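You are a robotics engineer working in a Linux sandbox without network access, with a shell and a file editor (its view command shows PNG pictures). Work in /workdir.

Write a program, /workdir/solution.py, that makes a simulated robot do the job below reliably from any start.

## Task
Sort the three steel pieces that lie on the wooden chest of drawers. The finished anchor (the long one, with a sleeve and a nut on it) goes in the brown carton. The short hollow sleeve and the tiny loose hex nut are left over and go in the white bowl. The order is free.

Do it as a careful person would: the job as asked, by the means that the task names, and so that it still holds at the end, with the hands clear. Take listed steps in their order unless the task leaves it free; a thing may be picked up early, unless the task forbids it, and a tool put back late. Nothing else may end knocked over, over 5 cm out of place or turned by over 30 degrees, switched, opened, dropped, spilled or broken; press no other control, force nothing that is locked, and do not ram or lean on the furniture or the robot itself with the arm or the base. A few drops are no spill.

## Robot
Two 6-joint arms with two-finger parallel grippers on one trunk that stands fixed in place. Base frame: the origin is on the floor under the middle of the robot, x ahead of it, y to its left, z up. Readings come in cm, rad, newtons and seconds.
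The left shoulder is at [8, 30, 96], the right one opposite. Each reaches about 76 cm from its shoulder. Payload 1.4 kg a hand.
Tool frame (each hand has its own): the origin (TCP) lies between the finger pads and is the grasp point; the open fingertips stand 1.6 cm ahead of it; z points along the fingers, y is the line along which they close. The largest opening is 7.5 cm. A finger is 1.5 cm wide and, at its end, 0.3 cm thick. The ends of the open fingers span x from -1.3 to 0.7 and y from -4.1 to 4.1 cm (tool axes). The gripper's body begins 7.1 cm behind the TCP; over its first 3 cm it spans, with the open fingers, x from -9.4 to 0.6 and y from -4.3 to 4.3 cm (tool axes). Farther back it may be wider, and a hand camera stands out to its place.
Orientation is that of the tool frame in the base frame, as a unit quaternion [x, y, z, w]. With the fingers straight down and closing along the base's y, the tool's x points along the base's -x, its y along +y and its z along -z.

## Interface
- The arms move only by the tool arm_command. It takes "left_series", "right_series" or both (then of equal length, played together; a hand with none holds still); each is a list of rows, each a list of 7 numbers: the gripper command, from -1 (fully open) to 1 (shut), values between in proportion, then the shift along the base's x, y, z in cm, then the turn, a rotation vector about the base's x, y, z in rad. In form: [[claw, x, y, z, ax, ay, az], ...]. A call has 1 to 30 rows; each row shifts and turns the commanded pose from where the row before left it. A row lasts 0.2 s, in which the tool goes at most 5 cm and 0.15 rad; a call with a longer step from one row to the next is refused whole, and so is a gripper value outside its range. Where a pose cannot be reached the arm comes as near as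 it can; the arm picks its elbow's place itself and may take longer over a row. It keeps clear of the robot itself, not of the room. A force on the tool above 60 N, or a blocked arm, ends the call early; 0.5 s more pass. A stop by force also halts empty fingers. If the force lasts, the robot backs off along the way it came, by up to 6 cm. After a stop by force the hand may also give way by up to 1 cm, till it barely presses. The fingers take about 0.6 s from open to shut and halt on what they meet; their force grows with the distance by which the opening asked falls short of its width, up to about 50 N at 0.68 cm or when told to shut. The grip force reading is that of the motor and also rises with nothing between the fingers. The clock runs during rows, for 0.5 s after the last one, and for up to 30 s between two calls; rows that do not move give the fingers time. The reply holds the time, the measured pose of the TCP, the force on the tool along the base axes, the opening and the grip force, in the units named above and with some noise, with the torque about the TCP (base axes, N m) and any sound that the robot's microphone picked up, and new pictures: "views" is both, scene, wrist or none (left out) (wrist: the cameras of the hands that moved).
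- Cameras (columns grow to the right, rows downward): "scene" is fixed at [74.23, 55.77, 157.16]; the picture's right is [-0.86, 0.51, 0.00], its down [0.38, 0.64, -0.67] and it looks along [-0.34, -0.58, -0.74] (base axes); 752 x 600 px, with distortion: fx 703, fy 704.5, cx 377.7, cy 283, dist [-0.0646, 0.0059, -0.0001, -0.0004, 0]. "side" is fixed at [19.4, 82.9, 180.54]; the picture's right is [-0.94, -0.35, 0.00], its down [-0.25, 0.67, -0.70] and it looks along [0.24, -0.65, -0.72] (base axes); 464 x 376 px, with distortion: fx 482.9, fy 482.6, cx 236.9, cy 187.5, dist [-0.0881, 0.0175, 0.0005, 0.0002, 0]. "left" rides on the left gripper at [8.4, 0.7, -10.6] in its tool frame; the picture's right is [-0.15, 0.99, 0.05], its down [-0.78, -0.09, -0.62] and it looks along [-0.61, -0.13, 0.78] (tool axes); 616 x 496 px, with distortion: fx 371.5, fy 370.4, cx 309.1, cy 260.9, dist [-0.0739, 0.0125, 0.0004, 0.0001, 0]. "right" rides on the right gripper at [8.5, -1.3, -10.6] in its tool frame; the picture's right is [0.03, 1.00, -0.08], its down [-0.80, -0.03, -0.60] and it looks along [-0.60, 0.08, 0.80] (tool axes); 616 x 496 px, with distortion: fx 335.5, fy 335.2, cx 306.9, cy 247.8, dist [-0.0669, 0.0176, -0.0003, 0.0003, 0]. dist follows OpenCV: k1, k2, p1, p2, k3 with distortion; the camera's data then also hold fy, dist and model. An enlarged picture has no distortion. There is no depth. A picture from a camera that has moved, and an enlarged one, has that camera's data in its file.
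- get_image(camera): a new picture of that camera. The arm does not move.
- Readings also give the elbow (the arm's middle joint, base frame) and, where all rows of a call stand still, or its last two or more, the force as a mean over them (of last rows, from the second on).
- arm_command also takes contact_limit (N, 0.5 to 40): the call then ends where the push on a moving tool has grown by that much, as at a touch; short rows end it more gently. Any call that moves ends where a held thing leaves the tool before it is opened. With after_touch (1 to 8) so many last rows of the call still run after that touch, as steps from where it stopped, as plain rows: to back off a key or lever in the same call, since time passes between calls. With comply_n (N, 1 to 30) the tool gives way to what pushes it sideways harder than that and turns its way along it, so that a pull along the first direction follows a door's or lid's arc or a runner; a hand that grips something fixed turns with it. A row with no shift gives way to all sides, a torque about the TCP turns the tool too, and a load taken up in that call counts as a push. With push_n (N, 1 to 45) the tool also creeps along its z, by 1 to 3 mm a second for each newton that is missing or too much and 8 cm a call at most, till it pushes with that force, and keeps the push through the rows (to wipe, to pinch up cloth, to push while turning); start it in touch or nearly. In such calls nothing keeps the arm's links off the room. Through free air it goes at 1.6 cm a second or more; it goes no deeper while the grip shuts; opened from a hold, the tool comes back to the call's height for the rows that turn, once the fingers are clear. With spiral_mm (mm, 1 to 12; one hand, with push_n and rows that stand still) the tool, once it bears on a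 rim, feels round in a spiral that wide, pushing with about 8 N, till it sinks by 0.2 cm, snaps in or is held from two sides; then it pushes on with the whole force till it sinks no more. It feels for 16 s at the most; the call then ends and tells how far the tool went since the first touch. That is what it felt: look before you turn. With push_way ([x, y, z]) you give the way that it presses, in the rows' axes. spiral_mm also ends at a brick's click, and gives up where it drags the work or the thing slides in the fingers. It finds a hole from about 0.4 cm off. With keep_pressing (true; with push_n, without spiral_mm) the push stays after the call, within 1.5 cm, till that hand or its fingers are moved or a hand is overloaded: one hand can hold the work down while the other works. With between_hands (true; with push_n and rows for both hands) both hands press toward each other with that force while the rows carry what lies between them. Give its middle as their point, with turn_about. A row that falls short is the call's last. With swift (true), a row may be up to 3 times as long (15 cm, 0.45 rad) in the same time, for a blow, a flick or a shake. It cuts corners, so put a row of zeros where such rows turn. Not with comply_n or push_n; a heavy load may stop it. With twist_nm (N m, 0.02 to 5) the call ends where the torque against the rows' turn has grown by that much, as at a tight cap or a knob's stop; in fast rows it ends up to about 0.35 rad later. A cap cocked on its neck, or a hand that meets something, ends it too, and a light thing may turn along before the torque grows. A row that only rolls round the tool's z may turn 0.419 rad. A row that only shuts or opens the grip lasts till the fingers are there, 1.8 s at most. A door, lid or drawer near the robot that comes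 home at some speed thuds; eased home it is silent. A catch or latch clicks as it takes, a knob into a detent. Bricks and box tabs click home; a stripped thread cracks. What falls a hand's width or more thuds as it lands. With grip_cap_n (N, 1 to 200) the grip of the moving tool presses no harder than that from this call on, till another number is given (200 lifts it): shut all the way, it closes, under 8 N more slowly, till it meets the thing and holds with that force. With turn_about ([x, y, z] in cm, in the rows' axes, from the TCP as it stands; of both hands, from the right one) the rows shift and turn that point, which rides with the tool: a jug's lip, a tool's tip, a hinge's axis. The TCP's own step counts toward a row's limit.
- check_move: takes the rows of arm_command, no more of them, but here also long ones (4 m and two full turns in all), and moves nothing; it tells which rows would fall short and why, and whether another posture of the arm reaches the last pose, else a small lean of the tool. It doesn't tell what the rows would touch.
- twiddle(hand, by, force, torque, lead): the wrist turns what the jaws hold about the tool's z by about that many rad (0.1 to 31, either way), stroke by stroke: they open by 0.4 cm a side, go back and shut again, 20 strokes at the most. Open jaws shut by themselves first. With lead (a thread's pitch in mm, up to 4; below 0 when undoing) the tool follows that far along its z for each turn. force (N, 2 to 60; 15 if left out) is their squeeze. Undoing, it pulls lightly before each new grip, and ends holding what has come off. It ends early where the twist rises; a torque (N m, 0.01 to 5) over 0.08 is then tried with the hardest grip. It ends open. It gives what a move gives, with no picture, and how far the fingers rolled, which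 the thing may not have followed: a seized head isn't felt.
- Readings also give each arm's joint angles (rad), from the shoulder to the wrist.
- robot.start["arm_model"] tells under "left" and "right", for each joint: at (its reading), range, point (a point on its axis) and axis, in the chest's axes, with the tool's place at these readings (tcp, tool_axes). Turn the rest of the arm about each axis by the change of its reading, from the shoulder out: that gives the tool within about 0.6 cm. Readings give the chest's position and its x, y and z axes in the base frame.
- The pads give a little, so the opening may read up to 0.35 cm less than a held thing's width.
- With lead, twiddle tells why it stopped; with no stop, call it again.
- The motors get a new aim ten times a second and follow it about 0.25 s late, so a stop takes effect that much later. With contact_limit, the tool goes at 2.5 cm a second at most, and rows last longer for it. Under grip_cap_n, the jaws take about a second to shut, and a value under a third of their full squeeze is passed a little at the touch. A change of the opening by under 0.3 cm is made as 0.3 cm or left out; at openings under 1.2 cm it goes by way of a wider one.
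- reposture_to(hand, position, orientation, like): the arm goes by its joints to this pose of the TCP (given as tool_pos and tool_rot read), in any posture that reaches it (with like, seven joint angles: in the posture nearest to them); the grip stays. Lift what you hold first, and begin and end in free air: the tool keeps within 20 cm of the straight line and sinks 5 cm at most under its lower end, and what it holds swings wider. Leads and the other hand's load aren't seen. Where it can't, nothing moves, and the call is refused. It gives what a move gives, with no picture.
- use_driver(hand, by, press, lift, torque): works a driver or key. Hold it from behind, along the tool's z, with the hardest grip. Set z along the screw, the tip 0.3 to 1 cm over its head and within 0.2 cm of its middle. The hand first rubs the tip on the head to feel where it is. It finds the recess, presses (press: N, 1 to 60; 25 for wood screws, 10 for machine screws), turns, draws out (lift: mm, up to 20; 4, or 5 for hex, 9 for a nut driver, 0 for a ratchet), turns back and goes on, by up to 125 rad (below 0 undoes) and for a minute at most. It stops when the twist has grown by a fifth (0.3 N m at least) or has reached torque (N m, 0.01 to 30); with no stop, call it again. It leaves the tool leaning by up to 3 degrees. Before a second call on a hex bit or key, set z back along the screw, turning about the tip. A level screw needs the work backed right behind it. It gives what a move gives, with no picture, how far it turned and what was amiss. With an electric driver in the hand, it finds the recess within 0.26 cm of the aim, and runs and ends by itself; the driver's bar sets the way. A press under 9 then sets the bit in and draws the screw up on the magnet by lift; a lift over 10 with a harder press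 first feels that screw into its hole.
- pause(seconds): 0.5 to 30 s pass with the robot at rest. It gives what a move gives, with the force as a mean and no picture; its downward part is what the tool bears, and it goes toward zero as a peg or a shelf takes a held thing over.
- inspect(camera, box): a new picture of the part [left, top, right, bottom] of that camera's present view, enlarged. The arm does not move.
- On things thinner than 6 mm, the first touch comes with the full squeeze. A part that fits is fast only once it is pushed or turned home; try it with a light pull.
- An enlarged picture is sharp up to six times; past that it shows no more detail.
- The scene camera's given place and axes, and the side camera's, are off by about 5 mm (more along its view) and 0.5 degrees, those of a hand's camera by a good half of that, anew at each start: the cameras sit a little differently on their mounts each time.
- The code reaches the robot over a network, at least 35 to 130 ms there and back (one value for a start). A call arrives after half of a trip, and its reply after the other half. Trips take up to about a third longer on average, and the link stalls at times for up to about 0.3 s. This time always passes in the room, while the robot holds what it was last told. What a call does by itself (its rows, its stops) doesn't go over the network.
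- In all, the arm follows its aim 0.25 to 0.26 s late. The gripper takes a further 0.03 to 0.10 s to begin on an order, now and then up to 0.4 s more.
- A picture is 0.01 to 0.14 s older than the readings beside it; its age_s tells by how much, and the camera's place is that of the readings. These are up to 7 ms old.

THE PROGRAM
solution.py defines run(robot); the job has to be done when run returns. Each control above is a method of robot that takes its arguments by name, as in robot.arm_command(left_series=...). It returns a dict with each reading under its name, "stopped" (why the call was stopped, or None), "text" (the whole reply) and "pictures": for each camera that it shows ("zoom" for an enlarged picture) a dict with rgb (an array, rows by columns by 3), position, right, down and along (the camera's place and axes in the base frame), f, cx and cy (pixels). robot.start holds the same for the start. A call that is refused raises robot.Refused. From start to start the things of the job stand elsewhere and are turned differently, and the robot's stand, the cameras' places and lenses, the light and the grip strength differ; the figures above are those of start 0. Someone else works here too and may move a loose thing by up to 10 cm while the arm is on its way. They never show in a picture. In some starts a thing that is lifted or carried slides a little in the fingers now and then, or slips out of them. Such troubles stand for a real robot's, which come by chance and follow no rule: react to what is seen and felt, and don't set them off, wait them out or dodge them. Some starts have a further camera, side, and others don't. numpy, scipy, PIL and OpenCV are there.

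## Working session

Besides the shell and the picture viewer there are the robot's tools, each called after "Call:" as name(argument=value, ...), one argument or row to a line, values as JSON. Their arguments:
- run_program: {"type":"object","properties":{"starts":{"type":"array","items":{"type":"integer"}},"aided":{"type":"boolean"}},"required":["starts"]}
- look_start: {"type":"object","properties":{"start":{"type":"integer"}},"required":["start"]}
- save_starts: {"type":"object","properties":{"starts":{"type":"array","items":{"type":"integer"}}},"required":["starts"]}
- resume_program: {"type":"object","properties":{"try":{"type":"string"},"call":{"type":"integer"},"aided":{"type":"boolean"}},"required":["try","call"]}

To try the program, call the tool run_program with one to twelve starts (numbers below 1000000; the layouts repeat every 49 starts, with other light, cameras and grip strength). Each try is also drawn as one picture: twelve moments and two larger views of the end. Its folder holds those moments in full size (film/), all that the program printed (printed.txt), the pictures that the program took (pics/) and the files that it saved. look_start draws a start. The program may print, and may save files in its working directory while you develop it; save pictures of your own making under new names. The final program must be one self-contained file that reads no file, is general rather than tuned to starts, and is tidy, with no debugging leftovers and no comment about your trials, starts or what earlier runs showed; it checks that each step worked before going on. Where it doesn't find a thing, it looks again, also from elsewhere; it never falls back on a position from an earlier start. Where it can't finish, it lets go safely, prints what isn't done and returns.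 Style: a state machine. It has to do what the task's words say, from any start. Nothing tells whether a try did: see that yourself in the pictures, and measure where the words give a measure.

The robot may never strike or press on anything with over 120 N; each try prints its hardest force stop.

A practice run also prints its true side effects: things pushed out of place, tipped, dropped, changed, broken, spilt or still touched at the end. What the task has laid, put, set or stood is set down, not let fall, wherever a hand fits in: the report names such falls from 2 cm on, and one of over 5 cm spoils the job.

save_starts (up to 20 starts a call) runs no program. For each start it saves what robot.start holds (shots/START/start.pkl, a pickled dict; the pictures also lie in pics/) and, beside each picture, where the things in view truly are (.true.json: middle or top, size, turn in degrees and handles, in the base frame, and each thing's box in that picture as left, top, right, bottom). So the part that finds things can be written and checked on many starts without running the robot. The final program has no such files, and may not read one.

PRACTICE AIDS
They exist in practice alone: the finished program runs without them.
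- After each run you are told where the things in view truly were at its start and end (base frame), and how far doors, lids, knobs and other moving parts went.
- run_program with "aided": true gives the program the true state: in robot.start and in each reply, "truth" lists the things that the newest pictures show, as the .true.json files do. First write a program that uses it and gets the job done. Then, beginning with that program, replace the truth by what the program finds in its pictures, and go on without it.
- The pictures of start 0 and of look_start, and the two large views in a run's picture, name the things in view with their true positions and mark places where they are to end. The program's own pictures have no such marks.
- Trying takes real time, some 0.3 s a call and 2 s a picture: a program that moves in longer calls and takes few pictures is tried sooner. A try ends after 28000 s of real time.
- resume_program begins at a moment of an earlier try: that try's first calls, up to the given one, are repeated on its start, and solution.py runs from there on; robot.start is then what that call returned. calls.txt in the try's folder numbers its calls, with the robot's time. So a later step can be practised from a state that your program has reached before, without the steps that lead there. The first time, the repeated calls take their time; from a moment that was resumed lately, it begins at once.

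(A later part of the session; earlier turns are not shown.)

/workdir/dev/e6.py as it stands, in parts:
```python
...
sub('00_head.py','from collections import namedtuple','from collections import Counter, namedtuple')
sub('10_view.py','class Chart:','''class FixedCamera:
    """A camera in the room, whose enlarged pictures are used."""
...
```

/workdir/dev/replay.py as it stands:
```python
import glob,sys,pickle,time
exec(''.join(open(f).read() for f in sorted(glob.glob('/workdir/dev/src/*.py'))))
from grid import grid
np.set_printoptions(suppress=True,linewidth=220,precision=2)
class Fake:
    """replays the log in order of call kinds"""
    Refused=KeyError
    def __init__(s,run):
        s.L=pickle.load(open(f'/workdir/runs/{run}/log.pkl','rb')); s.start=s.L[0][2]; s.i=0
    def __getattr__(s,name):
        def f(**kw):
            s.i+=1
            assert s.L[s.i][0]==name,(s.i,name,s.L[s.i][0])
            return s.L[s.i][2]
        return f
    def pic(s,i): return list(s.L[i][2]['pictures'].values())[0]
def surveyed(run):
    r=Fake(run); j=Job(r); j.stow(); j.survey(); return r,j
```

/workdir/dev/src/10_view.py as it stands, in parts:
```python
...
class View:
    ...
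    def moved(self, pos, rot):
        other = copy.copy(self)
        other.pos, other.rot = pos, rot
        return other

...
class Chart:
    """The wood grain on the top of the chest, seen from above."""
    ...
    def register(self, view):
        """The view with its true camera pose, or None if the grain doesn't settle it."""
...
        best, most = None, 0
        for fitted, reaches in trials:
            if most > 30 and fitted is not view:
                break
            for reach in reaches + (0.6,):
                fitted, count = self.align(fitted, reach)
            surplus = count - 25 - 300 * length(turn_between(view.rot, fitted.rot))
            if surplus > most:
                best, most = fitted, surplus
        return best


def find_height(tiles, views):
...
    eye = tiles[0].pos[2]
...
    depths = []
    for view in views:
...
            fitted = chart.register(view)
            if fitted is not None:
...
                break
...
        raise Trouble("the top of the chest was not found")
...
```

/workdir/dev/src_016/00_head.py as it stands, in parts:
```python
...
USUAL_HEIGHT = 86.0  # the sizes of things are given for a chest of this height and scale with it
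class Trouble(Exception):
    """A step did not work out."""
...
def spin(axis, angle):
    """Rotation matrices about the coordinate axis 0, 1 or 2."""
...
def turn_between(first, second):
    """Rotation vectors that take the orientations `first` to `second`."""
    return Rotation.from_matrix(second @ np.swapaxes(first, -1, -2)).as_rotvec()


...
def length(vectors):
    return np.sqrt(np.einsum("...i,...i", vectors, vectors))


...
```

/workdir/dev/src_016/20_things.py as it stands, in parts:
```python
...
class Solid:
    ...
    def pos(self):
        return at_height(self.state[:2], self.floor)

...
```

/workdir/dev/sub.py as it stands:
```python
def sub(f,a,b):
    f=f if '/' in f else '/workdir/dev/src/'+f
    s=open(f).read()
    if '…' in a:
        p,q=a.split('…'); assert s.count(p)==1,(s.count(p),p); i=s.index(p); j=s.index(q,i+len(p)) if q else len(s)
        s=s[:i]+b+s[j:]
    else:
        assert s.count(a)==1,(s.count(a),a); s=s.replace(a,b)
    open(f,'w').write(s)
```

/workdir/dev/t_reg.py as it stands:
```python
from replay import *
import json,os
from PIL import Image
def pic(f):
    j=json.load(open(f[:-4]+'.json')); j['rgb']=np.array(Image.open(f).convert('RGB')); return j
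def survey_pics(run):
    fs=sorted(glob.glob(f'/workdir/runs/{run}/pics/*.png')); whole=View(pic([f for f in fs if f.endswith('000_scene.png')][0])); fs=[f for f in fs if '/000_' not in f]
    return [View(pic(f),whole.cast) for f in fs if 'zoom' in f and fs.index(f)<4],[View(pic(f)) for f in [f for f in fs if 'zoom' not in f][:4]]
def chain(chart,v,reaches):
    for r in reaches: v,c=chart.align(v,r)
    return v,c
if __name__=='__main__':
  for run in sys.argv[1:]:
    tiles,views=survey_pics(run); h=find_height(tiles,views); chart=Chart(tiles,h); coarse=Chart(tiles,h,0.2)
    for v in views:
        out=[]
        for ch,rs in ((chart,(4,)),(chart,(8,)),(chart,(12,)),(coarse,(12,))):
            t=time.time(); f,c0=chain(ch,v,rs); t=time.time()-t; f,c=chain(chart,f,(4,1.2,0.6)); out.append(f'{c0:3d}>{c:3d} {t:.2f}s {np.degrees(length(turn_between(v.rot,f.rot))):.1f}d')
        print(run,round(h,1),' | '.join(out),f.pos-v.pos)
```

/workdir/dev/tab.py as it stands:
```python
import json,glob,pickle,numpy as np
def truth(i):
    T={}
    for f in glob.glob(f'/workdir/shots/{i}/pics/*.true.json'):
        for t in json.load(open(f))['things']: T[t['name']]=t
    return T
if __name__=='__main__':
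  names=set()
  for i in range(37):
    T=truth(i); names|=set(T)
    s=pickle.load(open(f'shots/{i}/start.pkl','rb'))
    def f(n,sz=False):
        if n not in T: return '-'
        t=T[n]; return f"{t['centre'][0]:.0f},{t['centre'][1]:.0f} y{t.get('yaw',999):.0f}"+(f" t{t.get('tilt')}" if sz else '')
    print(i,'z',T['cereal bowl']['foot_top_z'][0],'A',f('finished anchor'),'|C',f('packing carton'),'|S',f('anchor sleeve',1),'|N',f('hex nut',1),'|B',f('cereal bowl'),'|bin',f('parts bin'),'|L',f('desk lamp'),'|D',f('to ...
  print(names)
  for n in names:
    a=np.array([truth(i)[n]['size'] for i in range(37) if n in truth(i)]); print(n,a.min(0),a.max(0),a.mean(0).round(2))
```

```bash
cd /workdir/dev; cp -r src src_016; python - <<'E'
from sub import sub
sub('10_view.py','''        trials = [(view, (1.2, 0.6)), (view, (4.0, 1.2))]…        best, most = None, 0''','''        trials = [(view, (1.2, 0.6)), (view, (4.0, 1.2)), (view, (12.0, 4.0, 1.2))]
        trials += [(view.moved(view.pos, spin(axis, angle) @ view.rot), (12.0, 4.0, 1.2))
                   for axis in (2, 1, 0) for angle in (-0.07, 0.07)]
''')
sub('10_view.py','''def find_height(tiles, views):…''','''def find_height(tiles, views):
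    """Height of the top: that at which the hands' views fit the scene camera's."""
    eye = tiles[0].pos[2]
    charts = [Chart(tiles, USUAL_HEIGHT + change, 0.2) for change in (0, -6, 6)]
    depths = []
    for view in views:
        for chart in charts:
            fitted = chart.register(view)
            if fitted is not None:
                depths.append((eye - chart.height) * (eye - view.pos[2]) / (eye - fitted.pos[2]))
                break
    if not depths:
        raise Trouble("the top of the chest was not found")
    return eye - np.median(depths)


''')
E
cat > t_h.py <<'E'
from t_reg import *
from tab import truth
rng=np.random.default_rng(int(time.time()))
for run in sys.argv[1:]:
    try: tiles,views=survey_pics(run)
    except Exception as e: print(run,e); continue
    t=time.time(); h=find_height(tiles,views); t=time.time()-t; chart=Chart(tiles,h); ht=truth(int(run.split('start')[1])%49)['cereal bowl']['foot_top_z'][0]
    F=[chart.register(v) for v in views]; res=''
    for f in F[1:3]:
        if f is None: continue
        w=rng.normal(size=3); w*=np.radians(9)/length(w); d=rng.normal(size=3)*[1,1,0.4]; d*=4/length(d)
        g=chart.register(f.moved(f.pos+d,Rotation.from_rotvec(w).as_matrix()@f.rot))
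        res+='-' if g is None else '+' if length(g.pos-f.pos)<1 else 'X'
    print(run,'dh %.2f'%(h-ht),'%.1fs'%t,[None if f is None else round(float(np.degrees(length(turn_between(v.rot,f.rot)))),1) for v,f in zip(views,F)],res,flush=True)
E
R=($(cd ../runs; ls -d 008_* 012_* 014_* 015_* 016_* 019_*)); echo ${#R[@]}; export OMP_NUM_THREADS=1 OPENBLAS_NUM_THREADS=1; timeout 560 python t_h.py ${R[@]:0:32} > o1.txt 2>&1 & timeout 560 python t_h.py ${R[@]:32} > o2.txt 2>&1; wait; cat o1.txt o2.txt
```

```text
63
008_start1 dh -0.21 4.1s [2.7, 2.6, 4.9, 4.5] ++
008_start11 dh -0.45 4.6s [1.4, 1.7, 2.0, 2.1] ++
008_start51 dh 0.97 4.0s [4.6, 4.3, 5.0, 5.4] ++
008_start53 dh 0.50 4.9s [3.7, 3.4, 2.3, 1.9] ++
008_start54 dh 1.28 3.4s [3.0, 3.0, 1.6, 1.4] ++
008_start55 dh 1.58 3.9s [2.8, 3.3, 1.7, 1.4] ++
008_start57 dh -0.13 4.2s [2.9, 2.7, 1.4, 1.4] ++
008_start58 dh -0.18 3.7s [1.9, 2.0, 2.4, 2.7] ++
008_start59 dh 0.29 3.6s [3.1, 2.8, 2.3, 2.2] ++
008_start61 dh -1.36 3.1s [3.4, 3.3, 5.2, 5.2] ++
008_start63 dh 0.03 3.4s [3.3, 3.4, 4.5, 4.4] ++
008_start64 dh -0.21 5.0s [3.8, 3.9, 1.3, 1.1] ++
012_start105 dh 0.48 5.1s [5.7, 5.8, 3.4, 3.1] +-
012_start76 dh -1.33 3.7s [3.1, 3.0, 2.0, 2.2] ++
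012_start77 dh -0.01 4.5s [2.4, 2.6, 1.3, 1.4] ++
012_start78 dh 0.86 4.0s [4.3, 4.1, 3.8, 3.7] ++
012_start79 dh -1.09 4.4s [1.6, 1.6, 0.8, 1.3] ++
012_start80 dh -0.25 5.0s [3.2, 2.8, 1.2, 1.3] ++
012_start81 dh 1.31 8.4s [3.9, 4.0, 4.5, 3.9] ++
012_start82 dh -1.40 3.5s [2.2, 2.4, 1.7, 1.3] ++
012_start83 dh 0.32 4.4s [3.6, 3.4, 3.8, 3.9] ++
012_start84 dh 0.29 3.7s [6.1, 5.9, 0.7, 0.9] ++
012_start85 dh -0.19 4.8s [2.4, 2.1, 3.0, 3.2] ++
012_start98 dh 1.41 3.9s [3.5, 3.6, 2.2, 1.8] ++
014_start100 dh -0.39 4.0s [4.6, 4.4, 5.2, 5.6] ++
014_start101 dh 0.30 7.1s [4.0, 3.9, 2.1, 1.9] ++
014_start102 dh -0.03 5.0s [3.0, 2.8, 2.4, 2.0] ++
014_start103 dh 0.35 3.8s [3.2, 3.0, 1.7, 1.3] ++
014_start117 dh -0.67 2.7s [5.6, 5.2, 5.3, 5.6] ++
014_start123 dh 0.55 6.8s [2.8, 2.5, 4.7, 5.0] ++
014_start129 dh -0.07 4.9s [2.9, 2.7, 1.5, 1.6] ++
014_start130 dh -0.27 5.2s [3.6, 3.7, 4.2, 3.8] ++
014_start147 dh 1.10 4.3s [3.6, 3.5, 2.3, 1.9] ++
014_start154 dh -0.15 4.7s [5.9, 6.0, 2.9, 2.7] ++
014_start74 dh 0.40 7.6s [2.6, 2.1, 4.9, 5.1] ++
014_start99 dh 0.23 3.9s [3.8, 3.0, 5.2, 4.8] ++
015_start104 dh 1.45 3.5s [3.2, 3.5, 1.8, 1.4] ++
015_start106 dh -0.76 4.4s [2.9, 2.7, 1.7, 1.6] ++
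015_start107 dh -0.92 4.0s [1.5, 1.8, 2.8, 2.8] ++
015_start108 dh 0.30 3.9s [3.1, 2.7, 1.9, 1.8] ++
015_start109 dh 0.20 4.6s [1.4, 1.4, 2.5, 2.6] ++
015_start110 dh -2.00 3.1s [3.4, 3.4, 5.1, 5.1] ++
016_start111 dh 0.86 4.6s [1.4, 2.1, 3.8, 3.8] ++
016_start112 dh -1.88 3.2s [3.5, 3.7, 5.1, 4.8] ++
016_start113 dh -0.10 5.0s [3.8, 3.8, 0.6, 0.8] +-
016_start114 dh 0.05 4.3s [2.9, 3.2, 2.1, 2.6] ++
016_start115 dh 0.95 4.2s [1.6, 2.0, 5.7, 5.5] ++
016_start116 dh -0.41 5.2s [4.4, 4.0, 1.6, 1.5] ++
016_start118 dh -0.50 4.3s [2.8, 2.8, 5.1, 4.9] ++
016_start119 dh -0.64 4.0s [3.6, 3.3, 2.3, 2.4] ++
016_start120 dh 0.01 5.6s [5.7, 5.2, 4.2, 4.6] ++
016_start121 dh 0.51 3.4s [4.2, 4.4, 3.0, 2.7] ++
016_start122 dh -0.65 4.7s [3.1, 2.9, 1.6, 1.5] ++
016_start124 dh -1.39 4.0s [4.8, 4.4, 1.7, 1.9] ++
019_start120 dh 0.06 5.0s [5.7, 5.0, 4.2, 4.6] ++
019_start125 dh -0.12 3.8s [3.2, 3.2, 2.3, 2.5] ++
019_start126 dh -0.10 4.2s [3.1, 3.2, 1.5, 1.5] ++
019_start127 dh 0.81 3.8s [3.7, 3.4, 4.5, 4.3] ++
019_start128 dh 0.40 4.0s [2.5, 2.7, 1.4, 1.2] ++
019_start131 dh -0.50 3.3s [2.5, 2.7, 2.0, 1.8] ++
019_start132 dh 0.10 4.4s [3.9, 3.8, 3.4, 3.2] ++
019_start133 dh -1.56 4.0s [5.9, 5.9, 0.5, 0.7] ++
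019_start134 dh 0.44 5.1s [2.8, 2.6, 2.7, 2.8] +-
```

```bash
cd /workdir/dev && wc -l src/*.py && cat src/50_job.py
```

```text
  112 src/00_head.py
  255 src/10_view.py
  204 src/20_things.py
  145 src/25_pieces.py
  266 src/30_arm.py
  192 src/40_plan.py
  324 src/50_job.py
 1498 total
# ---------------------------------------------------------------------------------------------
# The job
# ---------------------------------------------------------------------------------------------

# Postures high before the chest: the turn toward the middle, then shoulder, elbow and wrist.
PARKED = (0.0, -0.35, 1.55, 1.68)
WATCHING = (0.24, -0.13, 1.12, 1.7)
INWARD = (0.73, -0.1, 1.17, 1.7)
REACHING = (0.63, 0.3, 0.65, 1.7)

WORKPLACE = ((38, 88), (-46, 38))
TILES = [((x, x + 25), (y, y + 42)) for x in (34, 55) for y in (-42, -4)]
ASIDE = {"nut": 1.3, "sleeve": -1.2, "anchor": 0.0}  # the nut and the sleeve lie side by side
MOST_TROUBLES, MOST_TROUBLES_A_PIECE, MOST_SEARCHES = 30, 8, 2


class State(Enum):
    STOW = auto()
    SURVEY = auto()
    CHOOSE = auto()
    SEARCH = auto()
    APPROACH = auto()
    DESCEND = auto()
    GRIP = auto()
    CARRY = auto()
    SET_DOWN = auto()
    PUT_BACK = auto()
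    WITHDRAW = auto()
    RECOVER = auto()
    GIVE_UP = auto()
    END = auto()


class Job:
    """The state machine. Each state is the method of its name, which returns the next state."""

    def __init__(self, robot):
        self.robot = robot
        self.left, self.right = self.arms = Arm(robot, "left"), Arm(robot, "right")
        self.cameras = [FixedCamera(robot, name)
                        for name in ("scene", "side") if name in robot.start["pictures"]]
        self.room = self.arm = self.name = self.grasp = self.lowering = None
        self.to_do = ["nut", "sleeve", "anchor"]
        self.troubles, self.searches, self.fresh_hold = Counter(), 0, False

    def run(self):
        state = State.STOW
        while state is not State.END:
            try:
                state = getattr(self, state.name.lower())()
            except (Trouble, self.robot.Refused) as trouble:
                print(f"{state.name}: {trouble}")
                self.troubles[self.name] += 1
                state = State.RECOVER
        for name in self.to_do:
            print(f"Not done: the {name} is not known to be in the {self.destination(name)}.")
        if not self.to_do:
            print("Done: the anchor is in the carton, the sleeve and the nut are in the bowl.")

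    @staticmethod
    def destination(name):
        return "carton" if name == "anchor" else "bowl"

    def container(self, name):
        return getattr(self.room, self.destination(name))

    def look(self, arm):
        """A picture from the hand, by which the arm also learns where it truly is."""
        view = arm.picture()
        fitted = self.room.chart.register(view)
        if fitted is not None:
            arm.calibrate(fitted, arm.joints)
        return fitted or view

    def look_around(self):
        return [self.look(arm) for arm in self.arms] + [c.picture(WORKPLACE) for c in self.cameras]

    def follow_pieces(self, views, forms=FORMS):
        """Updates the places of the pieces in sight."""
        seen, pieces = self.room.sight_pieces(views, forms), self.room.pieces
        pieces.update({name: seen[name] for name in pieces if name in seen})
        self.grasp.piece = pieces[self.name]

    def look_closely(self):
        """Follows the piece before the fingers, and tells how far it is from where it was."""
        before = self.grasp.piece
        self.follow_pieces([self.look(self.arm)], [p.form for p in self.room.pieces.values()])
        piece = self.grasp.piece
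        along = (piece.centre - before.centre) @ piece.axis
        if abs(along) < piece.size[0]:  # seen end-on, its ends are hard to place
            piece.state[:2] -= along * piece.axis[:2]
        return length(piece.centre - before.centre)

    def stow(self):
        """Takes the hands out of the cameras' way: the left one up first, the right one back."""
        (x, y, z), _ = self.left.chain.forward(self.left.joints)
        raised = self.left.chain.inverse(np.array([x - 1, y, max(z, 101)]), attitude(0, 0.21))
        self.left.move(raised, self.left.station(PARKED))
        (x, y, z), _ = self.right.chain.forward(self.right.joints)
        drawn_back = self.right.chain.inverse(np.array([min(x, 27), y, z]), attitude(0, 0.05))
        self.right.move(drawn_back, self.right.station(PARKED))
        return State.SURVEY

    def survey(self):
        """Charts the top, calibrates the hands and finds the containers and obstacles."""
        tiles = [self.cameras[0].picture(tile) for tile in TILES]
        overviews = [camera.picture(WORKPLACE) for camera in self.cameras]
        stations = (INWARD, REACHING, WATCHING) if self.troubles else (INWARD, WATCHING)
        shots = []
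        for arm in (self.right, self.left):
            for station in stations:
                arm.move(arm.station(station))
                shots.append((arm, arm.joints, arm.picture()))
            arm.calibrate_eye([view for _, _, view in shots[-len(stations):]])
        height = find_height(tiles, [view for _, _, view in shots])
        if height is None:
            raise Trouble("the top of the chest was not found")
        chart, views = Chart(tiles, height), []
        for arm, joints, view in shots:
            fitted = chart.register(view.moved(*arm.camera_pose(joints)))
            if fitted is not None:
                arm.calibrate(fitted, joints)
                views.append(fitted)
        if not views:
            raise Trouble("the pictures from the hands do not match the chart")
        chart.find_front(views)
        views = [c.calibrate(view, chart) for c, view in zip(self.cameras, overviews)] + views
        for view in views:
            chart.add(view)
        room = Room(chart)
        room.find_solids(views)
        if room.carton.state is None or room.bowl.state is None:
            raise Trouble("the carton or the bowl was not found")
        if len(room.solids) < 4 and not self.troubles:
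            raise Trouble("the bin or the lamp was not found")
        self.room = room
        return State.CHOOSE

    def take_stock(self, views):
        """Notes which pieces lie where, and returns those that can be taken next."""
        self.room.follow_solids(views)
        self.room.pieces = {}
        for name, piece in self.room.sight_pieces(views).items():
            holders = [solid for solid in self.room.loose_solids if solid.holds(piece)]
            if self.container(name) in holders:
                self.to_do = [other for other in self.to_do if other != name]
            elif not holders and (name in self.to_do or piece.support > 1):
                self.room.pieces[name] = piece
                self.to_do += [name] * (name not in self.to_do)
        return [name for name in self.to_do
                if name in self.room.pieces and self.troubles[name] < MOST_TROUBLES_A_PIECE]

    def plan(self, names):
        """Takes the piece that has given least trouble, with the arm that suits it."""
        self.name, self.searches = min(names, key=self.troubles.__getitem__), 0
        piece, container = self.room.pieces[self.name], self.container(self.name)
        options = []
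        for arm in sorted(self.arms, key=lambda arm: length(arm.chain.base - piece.centre)):
            far = length((container.pos - arm.chain.base)[:2])
            tilt = np.interp(far, (52, 66), (0.3, 0.45 if self.name == "nut" else 0.62))
            grasp = Grasp(arm, self.room, piece, tilt)
            load = grasp.load(grasp.posture(0))
            lowering = SetDown(arm, self.room, container, load, ASIDE[self.name])
            options.append((grasp.cost + lowering.cost, arm, grasp, lowering))
            if options[-1][0] < 6:
                break
        _, self.arm, self.grasp, self.lowering = min(options, key=lambda option: option[0])
        return State.APPROACH

    def choose(self):
        """Checks what has been achieved and picks the next piece."""
        names = self.take_stock(self.look_around())
        if names:
            return self.plan(names)
        return State.SEARCH if self.to_do else State.END

    def search(self):
        """Looks for missing pieces from further places."""
        if self.searches == MOST_SEARCHES:
            return State.END
        self.searches += 1
        views = []
        for arm in self.arms:
            for station in (INWARD, REACHING, PARKED):
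                arm.move(*route(arm, self.room, arm.station(station)))
                views.append(self.look(arm))
        views += [camera.picture(WORKPLACE) for camera in self.cameras]
        for arm in self.arms:
            arm.move(arm.station(WATCHING))
        names = self.take_stock(views)
        return self.plan(names) if names else State.CHOOSE

    def approach(self):
        """Brings the hand over the piece, wherever that is by now."""
        arm, grasp = self.arm, self.grasp
        for _ in range(4):
            if not grasp.feasible:
                raise Trouble(f"the hand can't get at the {self.name}")
            arm.opening = grasp.opening
            arm.move(*route(arm, self.room, grasp.posture(Grasp.HOVER)))
            views = self.look_around()
            self.room.follow_solids(views)
            self.follow_pieces(views)
            grasp.improve()
            if arm.is_near(grasp.posture(Grasp.HOVER)):
                return State.DESCEND
        raise Trouble(f"the hand did not come to rest over the {self.name}")

    def descend(self):
        """Sets the fingertips down on the top, one on each side of the piece."""
        arm, grasp = self.arm, self.grasp
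        arm.opening = grasp.opening
        for attempt in range(4):
            arm.move(grasp.posture(Grasp.NEAR), pace=1.2)
            arm.settle(grasp.posture(Grasp.NEAR))
            moved = self.look_closely()
            if moved < 0.8:
                arm.feel(grasp.posture(Grasp.NEAR), grasp.posture(-0.8), 0.35, 1.1)
                moved = self.look_closely()
                gap = grasp.offset(arm.joints)[2] - 0.1
                if abs(gap) < 0.8:
                    arm.calibrate_reach(gap)
                if grasp.miss(arm.joints) < 1 + 0.3 * attempt:
                    return State.GRIP
            if moved > 2:
                break
        raise Trouble(f"the {self.name} is not between the fingers")

    def grip(self):
        arm = self.arm
        arm.move(arm.shifted(arm.aim, 0.3 * UP))  # eases the pressure on the top
        arm.set_opening(0)
        if not arm.holding:
            raise Trouble(f"the fingers missed the {self.name}")
        arm.load = self.lowering.load = self.grasp.load(arm.joints)
        self.fresh_hold = True
        del self.room.pieces[self.name]
        self.lowering.improve()
        arm.move(self.grasp.posture(Grasp.LIFTED), pace=1.0)
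        return State.CARRY

    def check_load(self):
        if not self.arm.holding:
            raise Trouble(f"the {self.name} slipped out")

    def carry(self):
        """Brings the piece over its container, wherever that is by now."""
        arm, lowering = self.arm, self.lowering
        for _ in range(4):
            self.check_load()
            if not lowering.feasible:
                raise Trouble(f"the hand can't get into the {lowering.container.name}")
            arm.move(*route(arm, self.room, lowering.ends()[0]))
            self.room.follow_solids(self.look_around())
            lowering.improve()
            if arm.is_near(lowering.ends()[0]):
                return State.SET_DOWN
        raise Trouble(f"the hand did not come to rest over the {lowering.container.name}")

    def set_down(self):
        """Lowers the piece as far as it goes, and lets go of it."""
        arm, lowering = self.arm, self.lowering
        above, below = lowering.ends()
        arm.move(above, pace=1.0)
        arm.settle(above)
        if arm.feel(above, below, 0.8, 1.0):
            arm.feel(below, arm.shifted(below, -UP), 0.4, 1.5)
        self.check_load()
        if lowering.fall(arm.joints) > min(lowering.fall(below) + 1.6, 4.9):
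            raise Trouble(f"the {self.name} did not get low enough")
        arm.set_opening(SetDown.OPENING)
        arm.load = None
        self.to_do.remove(self.name)
        arm.move(below, above, pace=1.0)
        return State.WITHDRAW

    def put_back(self):
        """Lays the piece down again where it was taken."""
        arm, near = self.arm, self.grasp.posture(Grasp.NEAR)
        arm.move(*route(arm, self.room, near))
        arm.feel(near, self.grasp.posture(-0.8), 0.35, 1.5)
        arm.set_opening(SetDown.OPENING)
        arm.load = None
        arm.move(near, pace=1.0)
        return State.WITHDRAW

    def withdraw(self):
        self.arm.move(*route(self.arm, self.room, self.arm.station(WATCHING)))
        self.arm.set_opening(FULL_OPENING)
        return State.CHOOSE

    def recover(self):
        """Frees the hand after a trouble, and goes on with the piece or looks for it anew."""
        if self.room is None:
            return State.STOW if self.troubles[None] < 3 else State.END
        if sum(self.troubles.values()) > MOST_TROUBLES:
            return State.GIVE_UP
        arm = self.arm
        in_container = arm.load is not None and self.lowering.container.inside(arm.tip) > 1
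        if not arm.holding:
            if in_container:
                self.to_do.remove(self.name)  # CHOOSE takes it up again if it lies outside
            arm.load = None
            arm.set_opening(max(arm.opening, SetDown.OPENING))
        if in_container and self.lowering.feasible:
            arm.move(self.lowering.ends()[0], pace=1.0)
        else:
            arm.move(arm.shifted(arm.joints, 2.5 * UP), pace=1.0)
        if not arm.holding:
            return State.WITHDRAW
        once_more, self.fresh_hold = self.fresh_hold, False
        return State.CARRY if once_more else State.PUT_BACK

    def give_up(self):
        """Lays down what the hand holds and takes the hand away, as far as that can be done."""
        with suppress(Trouble, self.robot.Refused):
            if self.arm.holding:
                self.put_back()
            self.withdraw()
        return State.END


def run(robot):
    Job(robot).run()
```

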